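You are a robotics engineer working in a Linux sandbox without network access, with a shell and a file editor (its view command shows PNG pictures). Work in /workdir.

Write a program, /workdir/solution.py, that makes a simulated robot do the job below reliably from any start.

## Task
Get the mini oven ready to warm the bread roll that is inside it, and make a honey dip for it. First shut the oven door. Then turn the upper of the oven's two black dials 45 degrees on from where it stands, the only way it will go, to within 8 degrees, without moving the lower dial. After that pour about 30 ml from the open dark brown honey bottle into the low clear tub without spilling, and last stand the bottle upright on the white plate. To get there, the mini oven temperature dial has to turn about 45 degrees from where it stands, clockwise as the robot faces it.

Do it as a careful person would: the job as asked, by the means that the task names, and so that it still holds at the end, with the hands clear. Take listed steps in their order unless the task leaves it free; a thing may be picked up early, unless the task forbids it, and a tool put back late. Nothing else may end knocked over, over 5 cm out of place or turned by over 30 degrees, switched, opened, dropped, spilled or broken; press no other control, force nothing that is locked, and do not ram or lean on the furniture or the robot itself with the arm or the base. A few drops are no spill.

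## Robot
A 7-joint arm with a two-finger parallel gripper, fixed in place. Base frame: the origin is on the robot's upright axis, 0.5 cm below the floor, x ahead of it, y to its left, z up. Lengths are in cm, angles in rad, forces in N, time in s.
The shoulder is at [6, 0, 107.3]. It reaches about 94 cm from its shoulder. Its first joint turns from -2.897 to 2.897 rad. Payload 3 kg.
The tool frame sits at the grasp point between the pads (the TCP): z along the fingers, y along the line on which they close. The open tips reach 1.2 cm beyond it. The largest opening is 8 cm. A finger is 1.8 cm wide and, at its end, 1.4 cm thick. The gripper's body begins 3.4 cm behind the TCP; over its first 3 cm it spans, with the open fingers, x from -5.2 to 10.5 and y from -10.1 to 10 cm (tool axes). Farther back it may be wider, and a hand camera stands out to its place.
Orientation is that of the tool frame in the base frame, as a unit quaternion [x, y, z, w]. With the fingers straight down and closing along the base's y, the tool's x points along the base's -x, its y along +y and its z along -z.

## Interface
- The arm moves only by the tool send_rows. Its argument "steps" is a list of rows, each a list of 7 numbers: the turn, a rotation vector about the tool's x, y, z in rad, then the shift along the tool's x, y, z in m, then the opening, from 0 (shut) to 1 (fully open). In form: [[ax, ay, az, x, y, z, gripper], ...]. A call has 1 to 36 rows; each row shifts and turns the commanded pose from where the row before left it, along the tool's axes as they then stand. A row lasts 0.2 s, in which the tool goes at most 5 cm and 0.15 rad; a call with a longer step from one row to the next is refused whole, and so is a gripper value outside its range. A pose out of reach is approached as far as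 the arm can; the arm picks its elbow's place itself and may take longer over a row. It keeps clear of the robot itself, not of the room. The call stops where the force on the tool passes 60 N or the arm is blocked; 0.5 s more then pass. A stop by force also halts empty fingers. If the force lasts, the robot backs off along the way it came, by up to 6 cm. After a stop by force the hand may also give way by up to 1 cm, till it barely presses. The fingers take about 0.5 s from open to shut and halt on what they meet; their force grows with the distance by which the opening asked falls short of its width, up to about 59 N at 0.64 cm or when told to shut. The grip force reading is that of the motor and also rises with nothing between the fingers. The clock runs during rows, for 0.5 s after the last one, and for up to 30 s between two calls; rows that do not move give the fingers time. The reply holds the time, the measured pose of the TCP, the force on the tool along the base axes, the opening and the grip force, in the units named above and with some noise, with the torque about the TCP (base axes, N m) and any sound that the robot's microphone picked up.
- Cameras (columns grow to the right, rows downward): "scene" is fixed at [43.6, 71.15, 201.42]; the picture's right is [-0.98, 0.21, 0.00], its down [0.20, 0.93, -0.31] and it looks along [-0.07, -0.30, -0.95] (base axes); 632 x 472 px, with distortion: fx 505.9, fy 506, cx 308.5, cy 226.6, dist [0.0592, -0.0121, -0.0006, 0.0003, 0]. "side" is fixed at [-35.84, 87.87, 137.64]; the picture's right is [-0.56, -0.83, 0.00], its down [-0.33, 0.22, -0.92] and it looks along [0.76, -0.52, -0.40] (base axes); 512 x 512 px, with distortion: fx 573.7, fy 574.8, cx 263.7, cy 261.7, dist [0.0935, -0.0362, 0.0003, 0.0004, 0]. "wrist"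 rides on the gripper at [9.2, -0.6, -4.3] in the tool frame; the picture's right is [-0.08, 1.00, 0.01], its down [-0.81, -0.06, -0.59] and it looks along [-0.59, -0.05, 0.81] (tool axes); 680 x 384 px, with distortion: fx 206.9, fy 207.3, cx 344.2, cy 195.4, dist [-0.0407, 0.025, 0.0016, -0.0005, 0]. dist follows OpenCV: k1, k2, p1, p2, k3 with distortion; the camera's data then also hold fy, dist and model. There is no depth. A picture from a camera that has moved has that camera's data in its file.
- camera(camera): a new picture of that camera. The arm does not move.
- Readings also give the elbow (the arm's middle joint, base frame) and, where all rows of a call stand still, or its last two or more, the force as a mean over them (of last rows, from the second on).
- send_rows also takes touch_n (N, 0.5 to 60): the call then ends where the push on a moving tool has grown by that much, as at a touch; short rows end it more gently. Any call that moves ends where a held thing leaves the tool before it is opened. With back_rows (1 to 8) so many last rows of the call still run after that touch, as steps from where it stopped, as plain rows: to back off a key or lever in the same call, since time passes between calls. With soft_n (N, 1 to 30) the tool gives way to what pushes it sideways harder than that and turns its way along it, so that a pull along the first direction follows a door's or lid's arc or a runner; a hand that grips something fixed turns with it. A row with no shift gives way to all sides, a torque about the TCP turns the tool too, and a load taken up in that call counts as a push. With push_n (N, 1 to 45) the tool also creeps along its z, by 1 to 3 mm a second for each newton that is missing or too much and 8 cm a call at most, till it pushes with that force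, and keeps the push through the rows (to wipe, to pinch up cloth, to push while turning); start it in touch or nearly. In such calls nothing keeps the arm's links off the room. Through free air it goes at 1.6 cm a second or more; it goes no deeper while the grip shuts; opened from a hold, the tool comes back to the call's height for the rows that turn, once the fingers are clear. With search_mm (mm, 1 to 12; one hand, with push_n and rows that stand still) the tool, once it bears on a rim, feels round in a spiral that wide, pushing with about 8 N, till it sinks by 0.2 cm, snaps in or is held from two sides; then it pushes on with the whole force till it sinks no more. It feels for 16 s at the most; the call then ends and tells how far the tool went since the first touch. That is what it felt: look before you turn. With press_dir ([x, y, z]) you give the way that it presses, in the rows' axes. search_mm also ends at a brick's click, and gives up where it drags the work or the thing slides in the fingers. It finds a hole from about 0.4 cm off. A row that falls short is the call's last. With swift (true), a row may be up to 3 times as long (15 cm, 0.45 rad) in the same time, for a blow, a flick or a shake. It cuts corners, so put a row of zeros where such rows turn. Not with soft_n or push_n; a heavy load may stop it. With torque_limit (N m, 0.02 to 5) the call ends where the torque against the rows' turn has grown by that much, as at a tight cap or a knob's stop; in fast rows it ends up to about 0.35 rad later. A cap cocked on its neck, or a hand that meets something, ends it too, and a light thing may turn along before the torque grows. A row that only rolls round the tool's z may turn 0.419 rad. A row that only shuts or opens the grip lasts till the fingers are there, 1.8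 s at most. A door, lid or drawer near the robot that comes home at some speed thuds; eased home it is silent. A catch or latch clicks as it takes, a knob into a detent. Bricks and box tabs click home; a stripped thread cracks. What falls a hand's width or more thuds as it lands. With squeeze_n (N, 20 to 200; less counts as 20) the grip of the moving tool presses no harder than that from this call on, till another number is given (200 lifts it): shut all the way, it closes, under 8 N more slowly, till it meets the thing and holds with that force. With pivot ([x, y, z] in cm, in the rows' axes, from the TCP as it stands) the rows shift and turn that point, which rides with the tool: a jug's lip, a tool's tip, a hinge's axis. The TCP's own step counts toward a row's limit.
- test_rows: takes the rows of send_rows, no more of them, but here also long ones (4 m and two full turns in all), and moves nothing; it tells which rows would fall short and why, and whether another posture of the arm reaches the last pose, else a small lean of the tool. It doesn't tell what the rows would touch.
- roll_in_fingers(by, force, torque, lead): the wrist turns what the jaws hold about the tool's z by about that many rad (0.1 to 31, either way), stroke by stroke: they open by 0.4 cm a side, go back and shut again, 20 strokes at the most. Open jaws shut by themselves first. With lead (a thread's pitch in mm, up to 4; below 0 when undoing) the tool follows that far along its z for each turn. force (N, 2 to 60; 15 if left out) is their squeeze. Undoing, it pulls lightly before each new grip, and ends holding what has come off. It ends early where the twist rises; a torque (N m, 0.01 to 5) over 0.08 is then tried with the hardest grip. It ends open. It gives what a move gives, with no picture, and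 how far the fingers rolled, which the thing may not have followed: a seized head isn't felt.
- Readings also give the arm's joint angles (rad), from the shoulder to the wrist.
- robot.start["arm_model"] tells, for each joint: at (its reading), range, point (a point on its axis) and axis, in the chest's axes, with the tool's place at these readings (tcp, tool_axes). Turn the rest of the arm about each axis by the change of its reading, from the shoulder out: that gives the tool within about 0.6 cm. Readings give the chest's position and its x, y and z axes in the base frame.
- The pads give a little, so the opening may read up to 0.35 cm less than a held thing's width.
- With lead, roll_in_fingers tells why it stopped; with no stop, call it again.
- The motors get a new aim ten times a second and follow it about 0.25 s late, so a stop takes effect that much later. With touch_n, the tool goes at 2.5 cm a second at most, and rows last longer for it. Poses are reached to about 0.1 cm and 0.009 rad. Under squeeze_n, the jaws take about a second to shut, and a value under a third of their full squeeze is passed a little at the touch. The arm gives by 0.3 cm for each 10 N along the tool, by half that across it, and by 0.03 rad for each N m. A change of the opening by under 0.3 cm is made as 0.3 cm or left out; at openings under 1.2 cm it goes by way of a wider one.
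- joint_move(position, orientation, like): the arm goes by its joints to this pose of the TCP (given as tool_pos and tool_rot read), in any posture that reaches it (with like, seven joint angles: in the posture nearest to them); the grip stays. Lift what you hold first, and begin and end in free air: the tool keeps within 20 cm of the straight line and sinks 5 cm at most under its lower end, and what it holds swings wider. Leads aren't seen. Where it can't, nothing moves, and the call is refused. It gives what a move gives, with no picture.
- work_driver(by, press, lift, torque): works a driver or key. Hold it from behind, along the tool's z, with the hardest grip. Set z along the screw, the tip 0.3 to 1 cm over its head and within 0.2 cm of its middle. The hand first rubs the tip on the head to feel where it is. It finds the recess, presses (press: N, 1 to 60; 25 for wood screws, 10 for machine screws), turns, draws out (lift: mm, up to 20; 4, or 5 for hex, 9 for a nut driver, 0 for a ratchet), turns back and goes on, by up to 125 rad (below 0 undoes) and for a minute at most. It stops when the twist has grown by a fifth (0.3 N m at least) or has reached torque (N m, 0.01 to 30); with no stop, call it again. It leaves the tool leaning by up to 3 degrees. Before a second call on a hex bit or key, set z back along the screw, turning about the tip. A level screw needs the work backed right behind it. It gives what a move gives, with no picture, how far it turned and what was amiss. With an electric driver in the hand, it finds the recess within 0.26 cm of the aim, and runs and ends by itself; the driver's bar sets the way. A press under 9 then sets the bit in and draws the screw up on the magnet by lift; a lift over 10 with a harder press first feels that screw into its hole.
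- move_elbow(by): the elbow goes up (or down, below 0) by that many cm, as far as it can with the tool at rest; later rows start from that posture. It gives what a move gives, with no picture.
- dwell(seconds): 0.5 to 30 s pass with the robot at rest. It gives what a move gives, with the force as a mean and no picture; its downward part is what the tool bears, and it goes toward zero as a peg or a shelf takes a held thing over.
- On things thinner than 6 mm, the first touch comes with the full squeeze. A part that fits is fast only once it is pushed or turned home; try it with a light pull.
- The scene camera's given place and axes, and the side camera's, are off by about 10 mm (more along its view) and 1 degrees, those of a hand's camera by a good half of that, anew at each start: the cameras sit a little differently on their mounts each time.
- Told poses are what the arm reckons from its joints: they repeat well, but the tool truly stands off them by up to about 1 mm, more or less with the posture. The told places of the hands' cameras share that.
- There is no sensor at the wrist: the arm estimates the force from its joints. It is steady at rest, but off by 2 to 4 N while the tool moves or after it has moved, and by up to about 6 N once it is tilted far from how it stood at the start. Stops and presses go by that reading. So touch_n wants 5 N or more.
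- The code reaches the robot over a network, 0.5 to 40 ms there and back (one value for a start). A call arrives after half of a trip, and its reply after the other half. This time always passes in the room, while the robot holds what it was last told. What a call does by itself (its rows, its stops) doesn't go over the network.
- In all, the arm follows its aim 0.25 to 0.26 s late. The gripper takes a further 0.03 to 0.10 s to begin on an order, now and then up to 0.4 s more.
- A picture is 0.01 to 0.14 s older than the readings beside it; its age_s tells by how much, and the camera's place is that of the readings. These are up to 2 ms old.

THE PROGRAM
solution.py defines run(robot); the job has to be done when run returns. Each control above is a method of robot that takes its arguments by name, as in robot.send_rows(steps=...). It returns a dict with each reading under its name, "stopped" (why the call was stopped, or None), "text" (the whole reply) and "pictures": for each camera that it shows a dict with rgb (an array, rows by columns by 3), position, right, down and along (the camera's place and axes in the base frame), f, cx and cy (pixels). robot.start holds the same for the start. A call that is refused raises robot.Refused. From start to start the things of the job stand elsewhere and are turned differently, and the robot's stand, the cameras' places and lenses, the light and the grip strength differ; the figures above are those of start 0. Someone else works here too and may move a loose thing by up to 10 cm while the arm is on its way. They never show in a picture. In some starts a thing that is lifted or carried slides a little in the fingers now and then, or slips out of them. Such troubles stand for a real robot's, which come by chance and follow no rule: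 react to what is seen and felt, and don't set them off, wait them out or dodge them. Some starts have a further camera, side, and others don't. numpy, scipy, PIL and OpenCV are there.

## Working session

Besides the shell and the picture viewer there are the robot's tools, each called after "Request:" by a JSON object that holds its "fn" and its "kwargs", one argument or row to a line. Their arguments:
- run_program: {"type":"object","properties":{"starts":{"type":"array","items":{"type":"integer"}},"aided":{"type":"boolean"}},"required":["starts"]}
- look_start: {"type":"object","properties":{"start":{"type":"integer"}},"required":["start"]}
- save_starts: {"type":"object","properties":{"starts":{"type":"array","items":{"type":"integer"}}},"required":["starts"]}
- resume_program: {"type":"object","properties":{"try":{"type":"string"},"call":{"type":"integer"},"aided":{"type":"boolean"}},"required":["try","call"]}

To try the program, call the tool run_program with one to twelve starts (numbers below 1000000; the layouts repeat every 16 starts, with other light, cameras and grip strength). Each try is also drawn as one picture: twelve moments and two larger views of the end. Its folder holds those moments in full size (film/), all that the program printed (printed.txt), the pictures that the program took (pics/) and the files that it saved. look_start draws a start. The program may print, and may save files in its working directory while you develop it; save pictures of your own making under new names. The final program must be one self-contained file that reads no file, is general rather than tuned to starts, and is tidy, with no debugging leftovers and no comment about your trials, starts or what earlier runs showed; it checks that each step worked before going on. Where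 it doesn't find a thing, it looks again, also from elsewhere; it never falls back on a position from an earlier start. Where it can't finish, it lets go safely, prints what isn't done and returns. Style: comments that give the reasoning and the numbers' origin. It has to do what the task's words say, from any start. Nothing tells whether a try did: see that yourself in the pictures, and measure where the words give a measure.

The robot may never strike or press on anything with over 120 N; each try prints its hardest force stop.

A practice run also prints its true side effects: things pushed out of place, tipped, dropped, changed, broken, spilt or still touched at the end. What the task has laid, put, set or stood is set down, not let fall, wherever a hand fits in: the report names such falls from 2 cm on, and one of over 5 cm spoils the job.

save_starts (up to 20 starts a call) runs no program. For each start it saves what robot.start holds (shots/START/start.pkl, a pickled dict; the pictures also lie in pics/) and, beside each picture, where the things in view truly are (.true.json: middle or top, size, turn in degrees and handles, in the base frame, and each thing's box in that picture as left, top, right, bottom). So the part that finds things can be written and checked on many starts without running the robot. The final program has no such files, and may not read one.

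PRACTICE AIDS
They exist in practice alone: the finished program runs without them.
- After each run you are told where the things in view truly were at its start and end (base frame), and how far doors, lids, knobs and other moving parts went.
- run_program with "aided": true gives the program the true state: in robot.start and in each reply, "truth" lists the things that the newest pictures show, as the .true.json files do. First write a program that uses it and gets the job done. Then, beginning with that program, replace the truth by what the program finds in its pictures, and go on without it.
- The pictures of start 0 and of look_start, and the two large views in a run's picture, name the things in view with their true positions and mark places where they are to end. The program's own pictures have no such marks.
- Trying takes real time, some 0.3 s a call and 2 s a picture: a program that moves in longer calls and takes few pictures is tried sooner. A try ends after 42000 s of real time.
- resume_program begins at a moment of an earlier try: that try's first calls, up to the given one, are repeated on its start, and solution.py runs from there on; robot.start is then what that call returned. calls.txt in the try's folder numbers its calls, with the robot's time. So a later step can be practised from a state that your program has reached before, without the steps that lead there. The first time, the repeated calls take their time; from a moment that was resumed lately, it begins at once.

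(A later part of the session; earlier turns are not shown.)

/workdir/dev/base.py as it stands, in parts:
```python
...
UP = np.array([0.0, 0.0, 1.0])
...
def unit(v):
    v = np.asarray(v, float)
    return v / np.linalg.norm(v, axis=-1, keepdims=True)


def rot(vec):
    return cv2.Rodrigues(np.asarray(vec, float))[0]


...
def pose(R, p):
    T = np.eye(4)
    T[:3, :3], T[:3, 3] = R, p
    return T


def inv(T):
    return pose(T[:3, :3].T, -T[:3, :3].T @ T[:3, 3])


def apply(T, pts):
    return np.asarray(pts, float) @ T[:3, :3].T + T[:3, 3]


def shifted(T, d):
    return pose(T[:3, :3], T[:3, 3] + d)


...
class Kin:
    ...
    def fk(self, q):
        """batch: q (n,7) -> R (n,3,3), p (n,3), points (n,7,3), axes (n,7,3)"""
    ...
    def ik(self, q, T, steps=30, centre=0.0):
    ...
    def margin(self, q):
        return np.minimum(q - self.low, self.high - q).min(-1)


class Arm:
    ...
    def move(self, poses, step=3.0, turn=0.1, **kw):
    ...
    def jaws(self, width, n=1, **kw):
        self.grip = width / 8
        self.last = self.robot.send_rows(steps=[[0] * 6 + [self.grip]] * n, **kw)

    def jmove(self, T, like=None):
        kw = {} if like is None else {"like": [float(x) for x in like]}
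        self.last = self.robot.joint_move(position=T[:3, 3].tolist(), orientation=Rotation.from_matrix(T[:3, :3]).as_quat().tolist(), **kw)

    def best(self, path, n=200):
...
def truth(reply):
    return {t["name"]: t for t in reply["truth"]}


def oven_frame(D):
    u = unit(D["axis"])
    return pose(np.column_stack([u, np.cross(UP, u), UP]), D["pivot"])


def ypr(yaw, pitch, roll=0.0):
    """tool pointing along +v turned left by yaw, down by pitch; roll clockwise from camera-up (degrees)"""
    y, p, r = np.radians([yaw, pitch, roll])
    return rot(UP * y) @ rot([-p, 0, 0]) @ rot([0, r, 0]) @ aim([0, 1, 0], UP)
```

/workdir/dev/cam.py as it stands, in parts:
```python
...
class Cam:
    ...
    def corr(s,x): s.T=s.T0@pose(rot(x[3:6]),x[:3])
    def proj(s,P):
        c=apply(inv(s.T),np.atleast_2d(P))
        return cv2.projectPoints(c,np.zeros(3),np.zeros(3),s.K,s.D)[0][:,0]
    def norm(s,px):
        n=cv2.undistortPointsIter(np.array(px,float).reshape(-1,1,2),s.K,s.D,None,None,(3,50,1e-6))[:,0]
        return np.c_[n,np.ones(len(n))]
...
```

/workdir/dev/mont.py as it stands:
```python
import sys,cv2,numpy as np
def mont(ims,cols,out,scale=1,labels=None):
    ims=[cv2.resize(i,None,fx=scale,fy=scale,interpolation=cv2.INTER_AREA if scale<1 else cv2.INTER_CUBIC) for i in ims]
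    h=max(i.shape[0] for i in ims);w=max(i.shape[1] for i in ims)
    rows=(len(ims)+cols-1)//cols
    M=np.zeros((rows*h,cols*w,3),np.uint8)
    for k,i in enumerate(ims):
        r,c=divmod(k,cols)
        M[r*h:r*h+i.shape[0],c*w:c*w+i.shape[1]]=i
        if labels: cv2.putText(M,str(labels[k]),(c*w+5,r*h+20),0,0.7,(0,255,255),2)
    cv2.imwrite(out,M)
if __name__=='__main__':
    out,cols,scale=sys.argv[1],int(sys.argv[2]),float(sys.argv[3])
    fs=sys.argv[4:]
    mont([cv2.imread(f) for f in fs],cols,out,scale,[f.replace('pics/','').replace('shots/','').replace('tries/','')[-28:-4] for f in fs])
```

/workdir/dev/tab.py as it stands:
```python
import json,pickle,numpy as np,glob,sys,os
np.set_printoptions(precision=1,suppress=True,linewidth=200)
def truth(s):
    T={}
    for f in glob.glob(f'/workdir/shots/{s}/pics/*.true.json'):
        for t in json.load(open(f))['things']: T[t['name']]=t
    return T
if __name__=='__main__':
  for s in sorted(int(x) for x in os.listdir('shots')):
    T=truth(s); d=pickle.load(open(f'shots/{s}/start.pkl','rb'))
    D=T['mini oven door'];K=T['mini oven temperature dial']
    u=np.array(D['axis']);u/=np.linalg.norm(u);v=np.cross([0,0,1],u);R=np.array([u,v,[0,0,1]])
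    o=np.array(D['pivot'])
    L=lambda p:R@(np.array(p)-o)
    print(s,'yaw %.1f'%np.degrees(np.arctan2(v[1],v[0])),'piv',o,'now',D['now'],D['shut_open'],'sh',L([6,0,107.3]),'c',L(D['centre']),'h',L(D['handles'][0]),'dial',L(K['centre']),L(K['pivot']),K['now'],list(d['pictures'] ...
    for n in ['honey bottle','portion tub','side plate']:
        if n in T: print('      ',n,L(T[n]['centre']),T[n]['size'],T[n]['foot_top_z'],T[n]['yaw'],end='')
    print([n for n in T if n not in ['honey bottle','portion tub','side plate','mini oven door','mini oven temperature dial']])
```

View /workdir/viz/a.png

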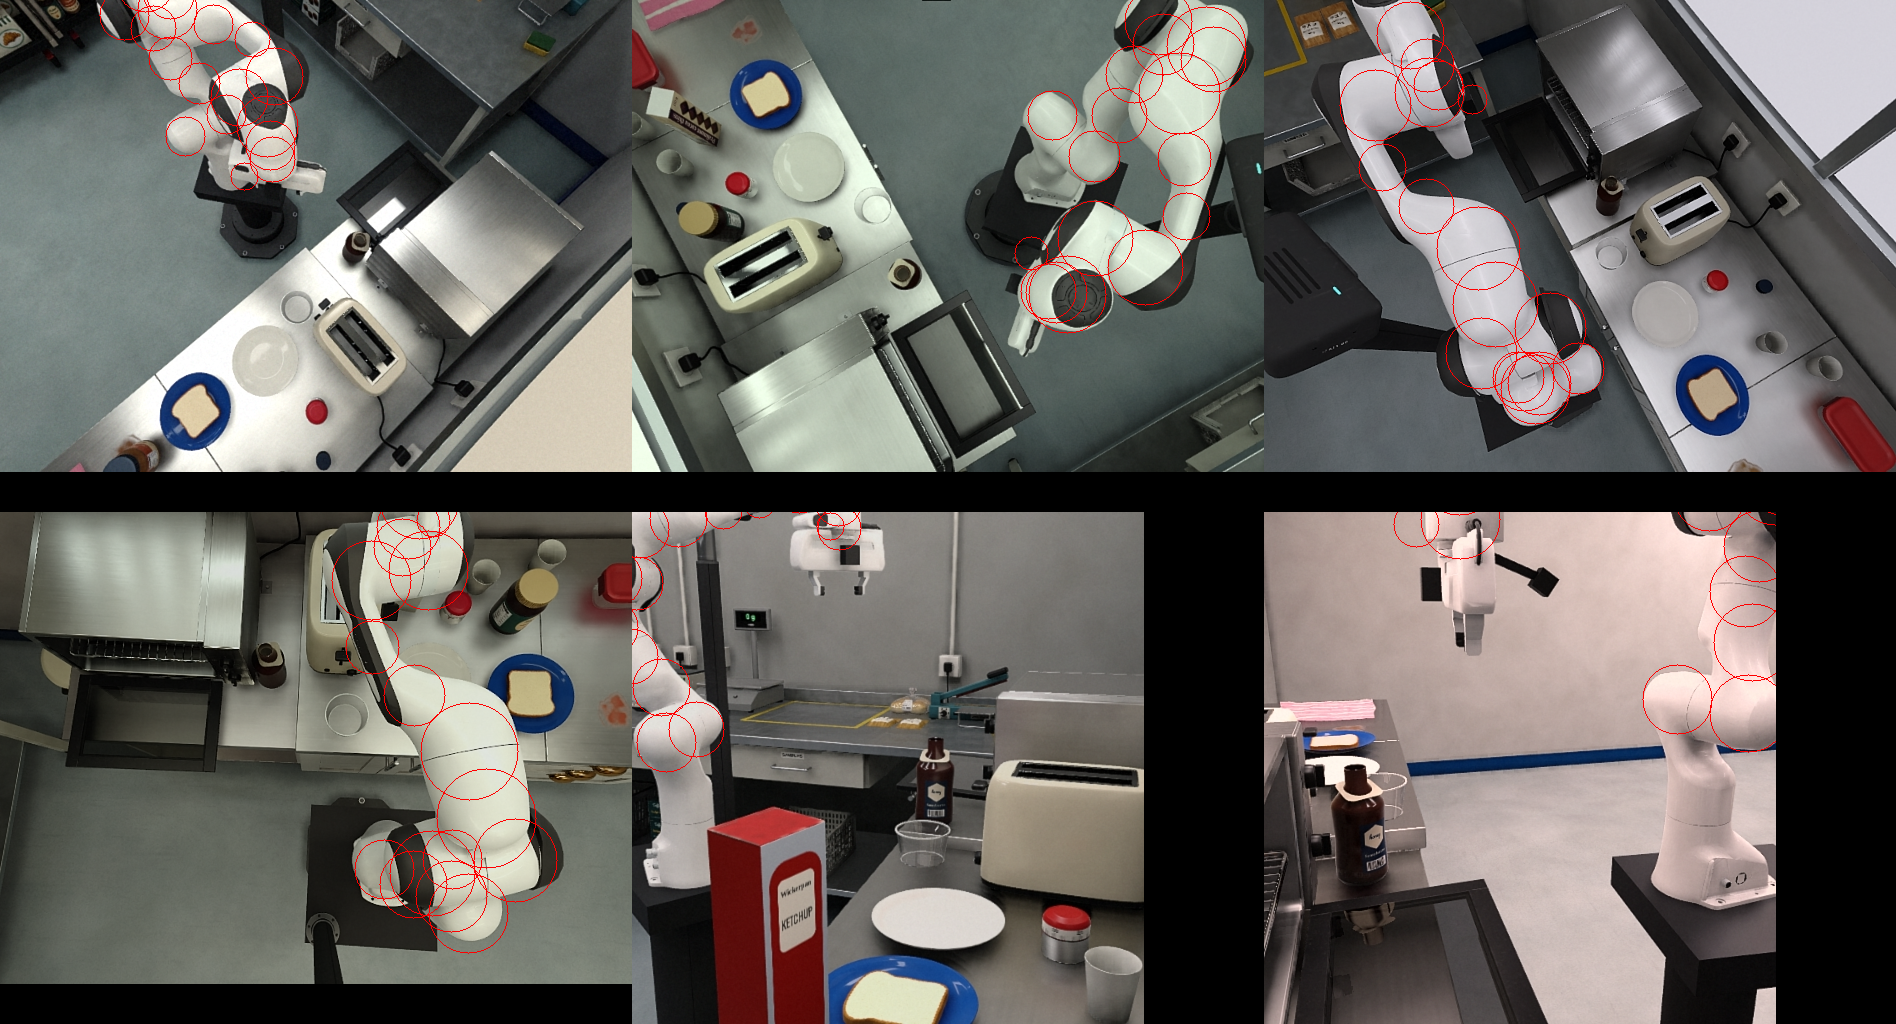

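```bash
cd /workdir
cat > dev/plan.py <<'E'

HAND = np.array(
    [[0, y, -5.6, 2.2] for y in np.linspace(-8, 8, 9)]
    + [[0, y, -8.3, 2.6] for y in np.linspace(-7.8, 7.8, 7)]
    + [[x, y, -4.4, 1.0] for x in (-1, 1) for y in (-9, 9)]
    + [[-3.8, y, z, 1.6] for y in (-1, 1) for z in (-6.4, -8.4)]
    + [[9.2, 0, -5.5, 2.0], [6.5, 0, -7.0, 1.0], [4.5, 0, -8.2, 1.0]]
    + [[0, 0, -12.5, 4.5], [-4.6, -4.6, -12.3, 2.8], [0, 0, -17, 4.6], [0, 0, -22, 5.0]])


def fingers(width):
    return np.array([[0, side * (width / 2 + y), z, r] for side in (-1, 1) for y, z, r in ((0.5, 0.2, 1.1), (1.3, -2.0, 1.4))])


def links(P, A):
    S, E, W = P[:, 1], P[:, 3], P[:, 4]
    balls = [(S + 19 * A[:, 2], 6), (S + 26 * A[:, 2], 6), (E + 5.5 * A[:, 3], 5.8), (E - 5.5 * A[:, 3], 5.8),
             (W - 32 * A[:, 4], 6), (W - 24 * A[:, 4], 6), (W - 16 * A[:, 4] + 5 * A[:, 5], 4),
             (W - 9 * A[:, 4] + 9 * A[:, 5], 3.5), (W + 7.5 * A[:, 5], 5.3), (W, 5.3)]
    return np.stack([b[0] for b in balls], 1), np.array([b[1] for b in balls])


def box_gap(p, low, high):
    d = np.maximum(np.asarray(low) - p, p - high)
    return np.linalg.norm(np.maximum(d, 0), axis=-1) + np.minimum(d.max(-1), 0)


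def can_gap(p, foot, r, h):
    flat = np.stack([np.hypot(p[..., 0] - foot[0], p[..., 1] - foot[1]), p[..., 2] - foot[2]], -1)
    return box_gap(flat, (-r, 0), (r, h))


class World:
    def __init__(self, tr):
        self.O = oven_frame(tr["mini oven door"])
        self.s = tr["side plate"]["size"][0] / 20
        f = lambda t: np.array([*t["centre"][:2], t["foot_top_z"][0]])
        self.bottle, self.tub, self.plate = f(tr["honey bottle"]), f(tr["portion tub"]), f(tr["side plate"])
        self.door = 0

    def gaps(self, p, skip=()):
        s = self.s
        o = apply(inv(self.O), p) / s
        top = (self.tub[2] - self.O[2, 3]) / s
        d = o @ rot([np.radians(self.door), 0, 0])
        parts = {
            "oven": lambda: s * box_gap(o, (-22, -0.3, -3), (21.6, 31, 23.5)),
            "dial": lambda: s * box_gap(o, (16.6, -2.5, 15.5), (19.6, 0, 18.6)),
            "lower dial": lambda: s * box_gap(o, (16.6, -2.5, 5.7), (19.6, 0, 8.7)),
            "door": lambda: s * np.minimum(box_gap(d, (-21.5, -1.0, 0), (13.8, 0.3, 23.4)), box_gap(d, (-19, -5, 20.9), (11, 0, 22.2))),
            "counter": lambda: s * np.minimum(box_gap(o, (-26, -16.5, -99), (34, 99, -2.2)), box_gap(o, (31.5, -18, -99), (300, 99, top))),
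            "toaster": lambda: s * np.minimum(box_gap(o, (34, 1.5, top), (54, 33, top + 20)), box_gap(o, (41, -1, top + 13), (47, 3, top + 17))),
            "clutter": lambda: s * np.minimum(box_gap(o, (54, 14, top), (300, 99, top + 30)), box_gap(o, (76, -16, top), (300, 99, top + 4))),
            "plate": lambda: can_gap(p, self.plate, 10 * s, 2 * s),
            "tub": lambda: can_gap(p, self.tub, 5 * s, 6 * s),
            "bottle": lambda: np.minimum(np.minimum(can_gap(p, self.bottle, 3.9 * s, 12.8 * s), can_gap(p, self.bottle, 3.3 * s, 15.4 * s)), can_gap(p, self.bottle, 1.6 * s, 17.7 * s)),
        }
        return {k: f() for k, f in parts.items() if k not in skip}

    def gap(self, p, skip=()):
        return np.min(list(self.gaps(p, skip).values()), 0)


def arm_gaps(kin, world, q, skip=(), width=8):
    R, p, P, A = kin.fk(q)
    hand = np.vstack([HAND, fingers(width)])
    X, r = links(P, A)
    X = np.concatenate([X, p[:, None] + hand[:, :3] @ R.transpose(0, 2, 1)], 1)
    r = np.r_[r, hand[:, 3]]
    room = (world.gap(X, skip) - r).min(1)
    own = np.minimum(np.minimum(can_gap(X, (-14, 18, 70), 3, 100), can_gap(X, (-14, 18, 148), 15, 30)), box_gap(X, (-18, -12, 0), (18, 22, 74))) - r
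    S = kin.points[1]
    col = np.minimum(can_gap(X[:, 6:], S - 34 * UP, 7.5, 34), np.minimum(*[np.linalg.norm(X[:, 6:] - (S + k * 7 * A[:, 1])[:, None], axis=-1) for k in (-1, 1)]) - 6.5) - r[6:]
    wrist = (np.linalg.norm(X[:, 5:9, None] - X[:, None, 10:-8], axis=-1) - r[5:9, None] - r[10:-8]).min((1, 2))
    return room, np.minimum(np.minimum(own.min(1), col.min(1)), wrist)
E
cat > dev/r1.py <<'E'
exec(open('/workdir/dev/base.py').read()+open('/workdir/dev/plan.py').read())
import sys; sys.path.insert(0,'/workdir/dev')
from tab import truth as TR
rng=np.random.default_rng(0)
def feas(kin,w,path,skip,n=60):
    q=rng.uniform(kin.low,kin.high,(n,7)); q[:,0]=np.arctan2(path[0][1,3],path[0][0,3]-6)+rng.uniform(-1.6,1.6,n); q[:,2]=rng.uniform(-1.6,1.6,n)
    q,e=kin.ik(q,path[0],40,.1); M=np.ones(n)*9;RM=M.copy();OW=M.copy()
    for T in path:
        q,e=kin.ik(q,T,6,.03);room,own=arm_gaps(kin,w,q,skip)
        M=np.minimum(M,np.where(e<.005,kin.margin(q),-1));RM=np.minimum(RM,room);OW=np.minimum(OW,own)
    ok=(M>.05)&(OW>1)
    if not ok.any(): return '   .   '
    i=np.argmax(np.where(ok,np.minimum(RM,1)+M,-99))
    return '%4.1f/%d%s'%(max(RM[i],-9),min(9,M[i]*10),'+' if q[i,4]>0 else '-')
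if __name__=='__main__':
  for s in [0,2,3,4,7,10,12,15]:
    kin=Kin(pickle.load(open(f'/workdir/shots/{s}/start.pkl','rb')));w=World(TR(s))
    out={k:[] for k in ['pick','pour+','pour-','place']}
    Y=range(-75,91,15)
    for yaw in Y:
        R=w.O[:3,:3]@ypr(yaw,0);z=R[:,2];G=pose(R,w.bottle+UP*7*w.s-.45*z)
        out['pick'].append(feas(kin,w,[shifted(G,-5*z),G,shifted(G,UP*14)],['bottle']))
        G=pose(R,w.plate+UP*7.7*w.s-.45*z)
        out['place'].append(feas(kin,w,[shifted(G,UP*8),G,shifted(G,-5*z)],['bottle']))
        for d in (1,-1):
            path=[]
            for a in (40,60,80,100):
                Rp=rot(z*np.radians(a*d))@R;p=w.tub-Rp@[10.7*w.s+1,1.5*d,.45];p[2]=w.tub[2]+12.5;path.append(pose(Rp,p))
            out['pour'+'+-'[d<0]].append(feas(kin,w,path,['bottle']))
    print('%-6d'%s,*['%7d'%y for y in Y])
    for k,v in out.items(): print('%-6s'%k,*v)
E
time python3 dev/r1.py
```

```text
0          -75     -60     -45     -30     -15       0      15      30      45      60      75      90
pick   -1.1/9- -0.3/9- -0.3/8-  0.2/6-  1.1/4-  0.6/0-    .    -2.5/2+ -4.9/5+ -5.6/7+ -5.7/8+ -7.5/9+
pour+  -2.6/9- -2.0/9- -0.6/8- -0.6/7- -0.6/3-    .       .    -0.6/4+ -0.6/2-    .       .       .   
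pour-  -0.6/5- -0.6/3- -0.6/3- -0.6/2-    .    -0.6/0+ -0.6/5+ -0.6/8+ -0.6/9+ -2.2/9+ -3.6/9+ -5.6/8+
place  -5.6/9- -3.5/9- -2.0/4-    .       .     0.4/5+  0.4/9+ -1.2/9+ -1.9/8+ -3.6/5+    .       .   
2          -75     -60     -45     -30     -15       0      15      30      45      60      75      90
pick   -3.2/9- -1.6/9- -0.8/7- -0.4/6- -0.4/4-  0.3/0-    .    -0.3/2+ -2.3/6+ -2.3/6+ -4.3/8+ -7.8/9+
pour+  -7.7/9- -6.4/9- -4.7/7- -2.5/4-    .       .    -0.6/3+ -0.6/3+    .       .       .       .   
pour-  -0.6/5- -0.6/4- -0.6/3-    .       .    -0.6/4+ -0.6/9+ -0.6/9+ -0.6/9+ -1.6/9+ -3.6/7+ -5.9/1+
place  -5.7/9- -5.7/8- -3.4/2-    .     0.3/1+  0.3/6+  0.3/9+ -0.9/9+ -2.3/8+ -3.7/6+    .       .   
3          -75     -60     -45     -30     -15       0      15      30      45      60      75      90
pick   -2.1/9- -1.9/8- -0.4/7- -0.4/6- -0.1/2-    .    -1.0/1+ -3.3/6+ -5.6/6+ -5.6/8+ -7.6/9+ -5.8/9+
pour+  -2.7/9- -1.5/9- -0.6/7- -0.6/4-    .       .    -0.6/2+ -0.6/3+    .       .       .       .   
pour-  -0.6/4- -0.6/4- -0.6/3-    .       .    -0.6/3+ -0.6/7+ -0.6/9+ -0.6/9+ -1.0/9+ -3.5/8+ -5.8/6+
place  -4.6/9- -3.3/7- -1.1/2-    .     0.3/1+  0.3/7+  0.3/9+  0.2/9+ -1.2/7+ -3.7/4+    .       .   
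4          -75     -60     -45     -30     -15       0      15      30      45      60      75      90
pick   -0.4/9- -0.4/7- -0.3/5-  1.5/3-  1.8/2-    .       .     1.6/2+  1.6/3+  1.3/4+ -1.1/6+ -3.0/8+
pour+  -1.7/8- -0.7/7- -0.7/5- -0.7/4-    .       .    -0.6/2+ -0.6/2+    .       .    -0.6/0+ -0.6/2+
pour-  -0.6/2- -0.6/1- -0.6/1-    .    -0.6/1+ -0.6/4+ -0.6/5+ -0.6/7+ -0.6/8+ -0.6/9+ -0.6/9+ -3.4/9+
place  -3.6/9- -3.3/7- -4.1/2-    .     0.3/1+  0.3/6+  0.3/9+ -0.3/9+ -1.4/9+ -3.7/7+ -3.7/3+    .   
7          -75     -60     -45     -30     -15       0      15      30      45      60      75      90
pick   -9.0/7- -8.3/9- -6.9/9- -4.6/7- -2.5/6- -2.0/4- -1.9/3-    .       .    -8.1/4+ -5.7/4+ -6.5/1+
pour+  -4.1/8- -1.6/6- -0.6/5- -0.6/3- -0.6/1-    .       .       .       .       .       .       .   
pour-  -0.6/4- -0.6/2-    .       .       .       .       .       .    -0.6/1+ -1.6/1+ -3.1/3+ -5.2/4+
place  -5.9/4- -3.2/2- -2.6/0-    .       .       .     0.5/0+ -0.7/1+ -1.4/2+ -3.6/4+ -3.6/6+ -3.6/8+
10         -75     -60     -45     -30     -15       0      15      30      45      60      75      90
pick   -1.4/8- -0.6/9- -0.5/8- -0.5/7-  0.8/5-  1.5/3-    .       .    -1.6/4+ -2.7/6+ -5.3/7+ -5.7/9+
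pour+  -2.9/9- -3.3/9- -0.5/7- -0.5/6- -0.5/4-    .       .    -0.5/3+ -0.5/3+    .       .       .   
pour-  -0.5/4- -0.5/3- -0.5/2- -0.5/2-    .    -0.5/1+ -0.5/4+ -0.5/6+ -0.9/7+ -2.5/9+ -4.0/9+ -6.3/9+
place  -3.3/8-  0.2/7-  0.2/2-    .     0.2/1+  0.2/6+  0.2/7+ -0.7/9+ -1.8/9+ -1.8/8+ -3.8/6+    .   
12         -75     -60     -45     -30     -15       0      15      30      45      60      75      90
pick   -6.9/9- -5.2/9- -3.0/8- -1.9/6- -0.7/4- -0.4/0-    .    -1.8/2+ -2.6/6+ -5.0/7+ -6.1/8+ -7.5/9+
pour+  -4.7/9- -3.4/8- -1.2/6- -0.6/5- -0.6/2-    .    -0.6/1+ -0.6/3+ -0.6/1-    .       .    -0.6/1+
pour-  -0.6/3- -0.6/2- -0.6/2- -0.6/0-    .    -0.6/2+ -0.6/5+ -0.6/6+ -0.6/8+ -2.5/9+ -4.7/9+ -5.2/8+
place  -3.3/8- -5.7/7- -2.4/3-    .       .     0.3/5+  0.3/7+ -0.1/8+ -1.3/9+ -3.4/9+ -3.7/7+ -3.7/2+
15         -75     -60     -45     -30     -15       0      15      30      45      60      75      90
pick   -8.2/8- -6.6/9- -4.8/9- -2.4/8- -1.4/6- -0.7/4- -0.5/3- -0.5/1-    .    -4.1/1+ -6.2/3+ -9.0/4+
pour+  -5.2/9- -2.6/8- -1.6/7- -1.4/5- -1.4/4- -1.4/2- -1.2/0-    .       .       .       .       .   
pour-  -0.5/6- -0.5/4- -0.5/2-    .       .       .       .       .    -2.2/1+ -4.3/2+ -5.1/3+ -6.9/4+
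place  -4.3/3- -2.7/1-    .       .       .       .       .       .    -1.3/0+ -3.8/2+ -3.8/4+ -3.8/6+
real	0m20.323s
user	0m20.321s
sys	0m0.056s
```

```bash
cd /workdir && cat > dev/e3.py <<'E'
def run(robot):
    arm = Arm(robot)
    tr = truth(robot.start)
    w = World(tr); s=w.s
    R = w.O[:3,:3] @ ypr(10, 35, 0)
    z = R[:,2]
    G = pose(R, w.bottle + UP*(17.7*s-1.2))
    pre = shifted(G, -6*z); high = shifted(pre, UP*18)
    lipT = R.T @ (UP*1.2 + 1.55*s*unit(z*[1,1,0]))
    R0 = w.O[:3,:3] @ ypr(-10, 35, 0)
    def pourpose(a):
        Rp = R0 @ rot([0,-np.radians(a),0])
        h = max(9, 6+2+17.7*np.cos(np.radians(a)) if a<50 else 9+(90-a)*.1)
        return pose(Rp, w.tub + UP*h - Rp@lipT)
    up = shifted(G, UP*14)
    path=[high, pre, G, up]+[pourpose(a) for a in (0,30,50,70,90,110)]
    arm.jmove(high, arm.best(path))
    def show(n):
        r=robot.dwell(seconds=2); print(n, r['time'], r['mean force'], r['moment'], r['width'], r['grip_force'], arm.q)
    def see(c):
        t=truth(robot.camera(camera=c)); b=t.get('honey bottle')
        print('   ',b and (b['tilt'],apply(inv(arm.T),b['centre']),{k:v for k,v in b.items() if k not in ('name','centre','size','yaw','tilt','foot_top_z')}))
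    arm.move(pre); show('pre')
    arm.move(G, 1, touch_n=6); show('G'); print(arm.T[:3,3]-G[:3,3])
    see('wrist')
    arm.jaws(0, squeeze_n=200); show('closed')
    arm.move(shifted(G,UP*1),1); show('lift')
    arm.move(up,2); show('up')
    see('wrist')
    arm.move([pourpose(a) for a in (0,15,30)],2); show('30')
    for a in range(40,100,4):
        arm.move(pourpose(a),1,.04)
        show(a);show(a)
        see('side')
        if a>55: see('wrist')
    arm.move([pourpose(a) for a in (80,60,40)],1,.06); show('back')
E
cat dev/base.py dev/plan.py dev/e3.py > solution.py
```

```text
(no output)
```

Request:
{"fn": "run_program", "kwargs": {
  "starts": [0],
  "aided": true
}}

```text
start 0: the program ran to its end; ended at 131 s after 88 calls; force stops 0; side effects: honey is still touched; picture: runs/004_start0/film.png
truly, at the start (base frame, cm): mini oven door middle [15.4, 68.9, 88.3], turned to 88.0 degrees (shut 0.0, open 88.0); mini oven temperature dial middle [39.1, 60.8, 105.3], turned to 0.0 degrees (shut 0.0, open 270.0); honey bottle middle [38.0, 50.1, 94.7], turned 160.0 degrees; portion tub middle [48.5, 38.9, 92.7], turned -37.0 degrees; side plate middle [76.9, 29.2, 90.7], turned 52.0 degrees
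truly, at the end (base frame, cm): mini oven door middle [15.4, 68.9, 88.3], turned to 88.0 degrees (shut 0.0, open 88.0); mini oven temperature dial middle [39.1, 60.8, 105.3], turned to 0.0 degrees (shut 0.0, open 270.0); honey bottle middle [43.7, 35.5, 104.3], turned 137.0 degrees; portion tub middle [50.0, 39.6, 92.7], turned -37.0 degrees; side plate middle [76.9, 29.2, 90.7], turned 52.0 degrees; toaster cancel button middle [58.1, 47.4, 93.6], slid to -0.0 (shut 0.0, open 0.2); toaster browning dial middle [62.0, 42.9, 93.6], turned to 100.0 degrees (shut 0.0, open 250.0); mini oven timer dial middle [39.1, 60.8, 95.2], turned to -0.0 degrees (shut 0.0, open 270.0); toaster lever middle [68.1, 53.4, 94.9], slid to 7.76 (shut 0.0, open 7.8); toaster middle [70.5, 55.8, 99.4], turned -44.0 degrees; jug cap middle [90.3, 48.5, 109.9], turned 40.0 degrees
truly, parts that move: mini oven door turns from 0 (shut) to 88 (open) degrees: 88 at the start, 88 to 88 on the way, 88 at the end; mini oven temperature dial turns from 0 (shut) to 270 (open) degrees: 0 at the start, 0 to 0 on the way, 0 at the end; mini oven timer dial turns from 0 (shut) to 270 (open) degrees: -0 at the start, -0 to -0 on the way, -0 at the end; toaster cancel button slides from 0 (shut) to 2 (open) mm: -0 at the start, -0 to -0 on the way, -0 at the end; toaster lever slides from 0 (shut) to 78 (open) mm: -0 at the start, -0 to 77.6 on the way, 77.6 at the end; toaster browning dial turns from 0 (shut) to 250 (open) degrees: 100 at the start, 100 to 100 on the way, 100 at the end
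, -0.11,  5.33]), {})
68 79.7 [-3.23, -3.39, -1.08] [0.92, -1.25, -0.18] 3.21 59.4 [-0.45  0.78  1.46  1.87 -0.69  1.45 -2.53]
68 82.2 [-3.0, -3.04, -1.13] [0.91, -1.26, -0.18] 3.21 59.0 [-0.45  0.78  1.46  1.87 -0.69  1.45 -2.53]
    (60, array([-5.97, -0.02,  5.31]), {})
    (60, array([-5.97, -0.02,  5.31]), {})
72 85.8 [-11.93, -7.16, 2.07] [1.2, -1.97, -0.23] 3.21 58.8 [-0.4   0.79  1.42  1.82 -0.66  1.51 -2.54]
72 88.3 [-11.89, -7.09, 2.05] [1.19, -1.95, -0.24] 3.21 58.7 [-0.4   0.79  1.42  1.82 -0.66  1.51 -2.54]
    (63, array([-5.9 , -0.02,  5.37]), {})
    (63, array([-5.9 , -0.02,  5.37]), {})
76 92.0 [-18.55, -13.98, 8.63] [1.73, -2.32, -0.33] 3.21 59.8 [-0.32  0.82  1.36  1.73 -0.63  1.61 -2.55]
76 94.5 [-18.47, -13.9, 8.62] [1.71, -2.31, -0.32] 3.21 58.9 [-0.32  0.82  1.36  1.73 -0.63  1.61 -2.55]
    (67, array([-5.75, -0.01,  5.44]), {})
    (67, array([-5.75, -0.01,  5.44]), {})
80 97.9 [-23.91, -17.2, 11.25] [1.91, -2.69, -0.36] 3.21 58.9 [-0.25  0.85  1.32  1.65 -0.6   1.7  -2.56]
80 100.4 [-23.79, -17.15, 11.27] [1.9, -2.68, -0.37] 3.21 58.4 [-0.25  0.85  1.32  1.65 -0.6   1.7  -2.56]
    (70, array([-5.57,  0.  ,  5.62]), {})
    (70, array([-5.57,  0.  ,  5.62]), {})
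84 103.8 [-20.77, -14.14, 13.38] [1.81, -2.56, -0.26] 3.21 59.1 [-0.19  0.88  1.28  1.57 -0.59  1.77 -2.58]
84 106.4 [-20.59, -14.09, 13.38] [1.82, -2.57, -0.25] 3.21 59.2 [-0.19  0.88  1.28  1.57 -0.59  1.77 -2.58]
    (74, array([-5.64,  0.04,  5.59]), {})
    (74, array([-5.64,  0.04,  5.59]), {})
88 110.0 [-3.26, -5.44, 0.84] [0.98, -1.01, -0.48] 3.21 59.2 [-0.09  0.94  1.21  1.42 -0.56  1.92 -2.59]
88 112.5 [-1.57, -4.43, 0.3] [0.98, -1.01, -0.47] 3.21 59.0 [-0.09  0.94  1.21  1.42 -0.56  1.92 -2.59]
    (80, array([-5.39, -0.05,  5.73]), {})
    (80, array([-5.39, -0.05,  5.73]), {})
92 115.8 [-0.66, -4.6, 0.28] [1.05, -1.26, -0.59] 3.21 58.8 [-0.07  0.95  1.2   1.4  -0.55  1.94 -2.58]
92 118.3 [-0.59, -4.47, 0.31] [1.04, -1.26, -0.57] 3.21 59.7 [-0.07  0.95  1.2   1.4  -0.55  1.94 -2.58]
    (81, array([-5.5 , -0.03,  5.79]), {})
    (81, array([-5.5 , -0.03,  5.79]), {})
96 121.7 [1.36, -4.95, 6.21] [1.33, -1.79, -0.7] 3.21 59.4 [-0.03  0.96  1.18  1.35 -0.54  1.99 -2.58]
96 124.2 [1.36, -4.96, 6.2] [1.34, -1.81, -0.71] 3.21 59.0 [-0.03  0.96  1.18  1.35 -0.54  1.99 -2.58]
    (83, array([-5.56, -0.03,  5.78]), {})
    (83, array([-5.56, -0.03,  5.78]), {})
back 131.3 [-1.24, -0.79, -7.87] [0.36, -0.53, -0.04] 3.21 59.1 [-0.84  0.69  1.83  2.09 -0.81  1.15 -2.48]
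```

```bash
cd /workdir && head -36 runs/004_start0/printed.txt; ls runs/004_start0/pics/*.png | xargs -n1 basename | tr '\n' ' '; python3 dev/mont.py viz/a.png 3 0.9 $(ls runs/004_start0/pics/*side.png | sed -n '2p;9p;16p') $(ls runs/004_start0/pics/*wrist.png | sed -n '2p;4p;14p')
```

```text
best 35 [-1.02  0.79  2.19  2.34 -1.4   0.63 -2.16] 0.5990081143356121 118.80635254007782
pre 9.4 [-0.25, 0.95, 0.66] [-0.19, 0.06, -0.06] 7.99 0.0 [-0.83  0.69  1.78  2.46 -2.09  0.46 -1.56]
G 14.8 [-1.15, 1.06, 0.51] [-0.16, -0.06, -0.04] 7.99 0.1 [-0.54  0.72  1.52  2.31 -2.19  0.48 -1.52]
[-0.05  0.    0.07]
    (0, array([-6.45,  0.04,  4.57]), {})
closed 18.7 [0.81, 2.66, -0.14] [-0.22, 0.06, -0.08] 3.21 59.0 [-0.54  0.72  1.52  2.31 -2.19  0.48 -1.52]
lift 22.0 [-1.12, 1.44, -6.08] [-0.14, -0.07, -0.11] 3.21 59.0 [-0.56  0.7   1.54  2.3  -2.15  0.47 -1.54]
up 26.4 [-0.61, 1.03, -6.0] [-0.19, -0.03, -0.09] 3.21 59.0 [-0.82  0.63  1.88  2.27 -1.62  0.44 -1.96]
    (0, array([-6.55, -0.09,  4.61]), {})
30 32.4 [0.91, 0.18, -5.52] [0.21, -0.21, 0.08] 3.21 59.1 [-0.97  0.74  1.94  2.22 -1.03  0.98 -2.34]
40 36.5 [-0.18, 0.63, -4.83] [0.16, -0.41, -0.06] 3.21 58.9 [-0.86  0.72  1.85  2.12 -0.89  1.14 -2.41]
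40 39.0 [-0.4, 0.65, -4.79] [0.15, -0.42, -0.07] 3.21 58.7 [-0.86  0.72  1.85  2.12 -0.89  1.14 -2.41]
    (40, array([-6.51, -0.01,  4.47]), {})
44 42.9 [-0.1, -1.06, -6.45] [0.42, -0.41, -0.03] 3.21 58.8 [-0.82  0.72  1.82  2.09 -0.85  1.19 -2.44]
44 45.4 [-0.13, -1.21, -6.59] [0.44, -0.41, -0.04] 3.21 59.1 [-0.82  0.72  1.82  2.09 -0.85  1.19 -2.44]
    (43, array([-6.36, -0.01,  4.53]), {})
48 48.8 [-0.66, 0.9, -5.0] [0.24, -0.52, -0.06] 3.21 58.6 [-0.76  0.72  1.77  2.04 -0.8   1.24 -2.47]
48 51.3 [-0.15, -0.33, -5.14] [0.44, -0.38, -0.05] 3.21 58.8 [-0.76  0.72  1.77  2.04 -0.8   1.24 -2.47]
    (41, array([-6.  , -0.01,  5.29]), {})
52 55.7 [1.51, -0.76, -5.31] [0.48, -0.27, -0.06] 3.21 58.8 [-0.65  0.74  1.6   2.08 -0.83  1.18 -2.46]
52 58.2 [1.56, -0.77, -5.34] [0.47, -0.27, -0.07] 3.21 59.2 [-0.65  0.74  1.6   2.08 -0.83  1.18 -2.46]
    (46, array([-5.91,  0.04,  5.28]), {})
56 61.7 [-1.48, -1.88, -6.22] [0.6, -0.59, -0.08] 3.21 59.0 [-0.61  0.74  1.57  2.03 -0.79  1.25 -2.47]
56 64.2 [-1.61, -1.91, -6.26] [0.59, -0.59, -0.08] 3.21 59.2 [-0.61  0.74  1.57  2.03 -0.79  1.25 -2.47]
    (49, array([-6.  ,  0.05,  5.23]), {})
    (49, array([-6.  ,  0.05,  5.23]), {})
60 67.8 [-0.34, 1.83, -6.61] [0.22, -0.57, -0.01] 3.21 59.0 [-0.55  0.75  1.53  1.97 -0.75  1.32 -2.5 ]
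60 70.3 [-0.36, 1.85, -6.57] [0.21, -0.57, 0.0] 3.21 59.3 [-0.55  0.75  1.53  1.97 -0.75  1.32 -2.5 ]
    (53, array([-5.96, -0.01,  5.31]), {})
    (53, array([-5.96, -0.01,  5.31]), {})
64 73.7 [-1.33, -2.19, -4.59] [0.67, -0.59, -0.14] 3.21 58.9 [-0.49  0.76  1.49  1.91 -0.71  1.4  -2.52]
64 76.2 [-1.36, -2.19, -4.6] [0.68, -0.59, -0.14] 3.21 59.4 [-0.49  0.76  1.49  1.91 -0.71  1.4  -2.52]
    (57, array([-5.93, -0.11,  5.33]), {})
    (57, array([-5.93, -0.11,  5.33]), {})
68 79.7 [-3.23, -3.39, -1.08] [0.92, -1.25, -0.18] 3.21 59.4 [-0.45  0.78  1.46  1.87 -0.69  1.45 -2.53]
68 82.2 [-3.0, -3.04, -1.13] [0.91, -1.26, -0.18] 3.21 59.0 [-0.45  0.78  1.46  1.87 -0.69  1.45 -2.53]
000_scene.png 000_side.png 000_wrist.png 008_wrist.png 017_wrist.png 025_side.png 030_side.png 035_side.png 040_side.png 045_side.png 046_wrist.png 051_side.png 052_wrist.png 057_side.png 058_wrist.png 063_side.png 064_wrist.png 069_side.png 070_wrist.png 075_side.png 076_wrist.png 081_side.png 082_wrist.png 087_side.png 088_wrist.png 093_side.png 094_wrist.png 099_side.png 100_wrist.png 104_side.png 105_wrist.png 
```

View /workdir/viz/a.png

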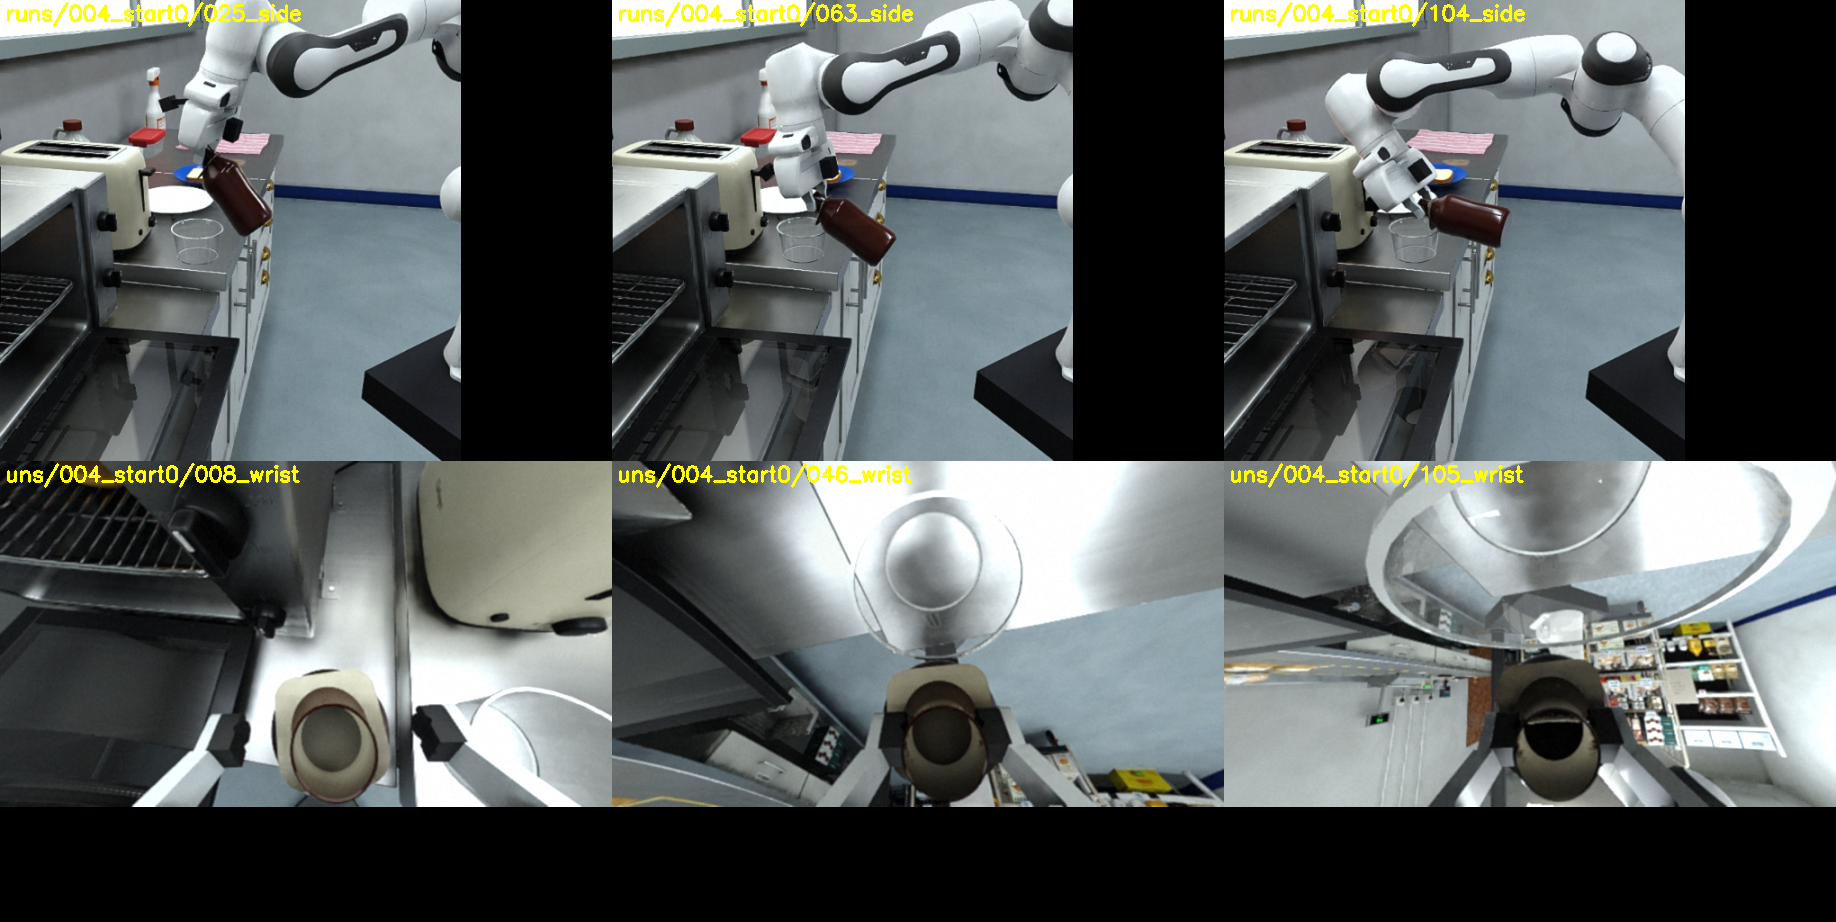

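```bash
cd /workdir
cat > dev/m3.py <<'E'
from cam import *
from mont import mont
from tab import truth as TR
ims=[]
for s in range(20):
    T=TR(s);O=oven_frame(T['mini oven door']);sc=T['side plate']['size'][0]/20
    top=T['portion tub']['foot_top_z'][0]
    for n in T:
        if n in('toaster','toaster lever','toaster browning dial'): print(s,n,apply(inv(O),T[n]['centre'])/sc,(T[n]['centre'][2]-top)/sc,np.array(T[n].get('size',0))/sc)
    if s>15: continue
    c=Cam(f'/workdir/shots/{s}/pics/000_scene.png');tt={t['name']:t for t in json.load(open(f'/workdir/shots/{s}/pics/000_scene.true.json'))['things']}
    N=[n for n in ['mini oven temperature dial','portion tub','side plate'] if n in tt]
    def res(x):
        c.corr(x);return np.concatenate([x[:3]/1,x[3:]/.017]+[c.proj(tt[n]['centre'])[0]-np.reshape(tt[n]['box'],(2,2)).mean(0) for n in N])
    x=least_squares(res,np.zeros(6)).x;res(x)
    k=6;A,B=np.meshgrid(np.arange(5,83,1/k),np.arange(25,-25,-1/k))
    Pw=apply(O,np.stack([A*sc,B*sc,0*A+top-O[2,3]],-1).reshape(-1,3));px=c.proj(Pw).reshape(*A.shape,2).astype('f')
    im=cv2.remap(c.im,px[...,0],px[...,1],cv2.INTER_CUBIC)
    for u in range(10,83,5):
        for v in range(-20,25,5): cv2.circle(im,((u-5)*k,(25-v)*k),1+(u%10==0 and v%10==0),(0,0,255) if v else (0,200,0),-1)
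    ims.append(im)
mont(ims,4,'/workdir/viz/a.png',1,list(range(16)))
E
python3 dev/m3.py
```

```text
7 toaster lever [43.3 12.8 15.4] 13.689320388349522 0.0
7 toaster [43.4 15.9 12. ] 10.291262135922338 [17.  27.3 20.6]
7 toaster browning dial [46.3  1.7  5.8] 4.077669902912624 0.0
9 toaster browning dial [47.8  3.4  5.8] 4.0 0.0
9 toaster lever [44.5 14.1 15.3] 13.5 0.0
9 toaster [44.5 17.  11.9] 10.099999999999994 [18.3 26.3 20.4]
18 toaster lever [43.3 13.  15.3] 13.600000000000009 0.0
18 toaster browning dial [46.1  2.7  5.8] 4.1000000000000085 0.0
18 toaster [43.3 15.9 12. ] 10.299999999999997 [15.8 25.4 20.5]
```

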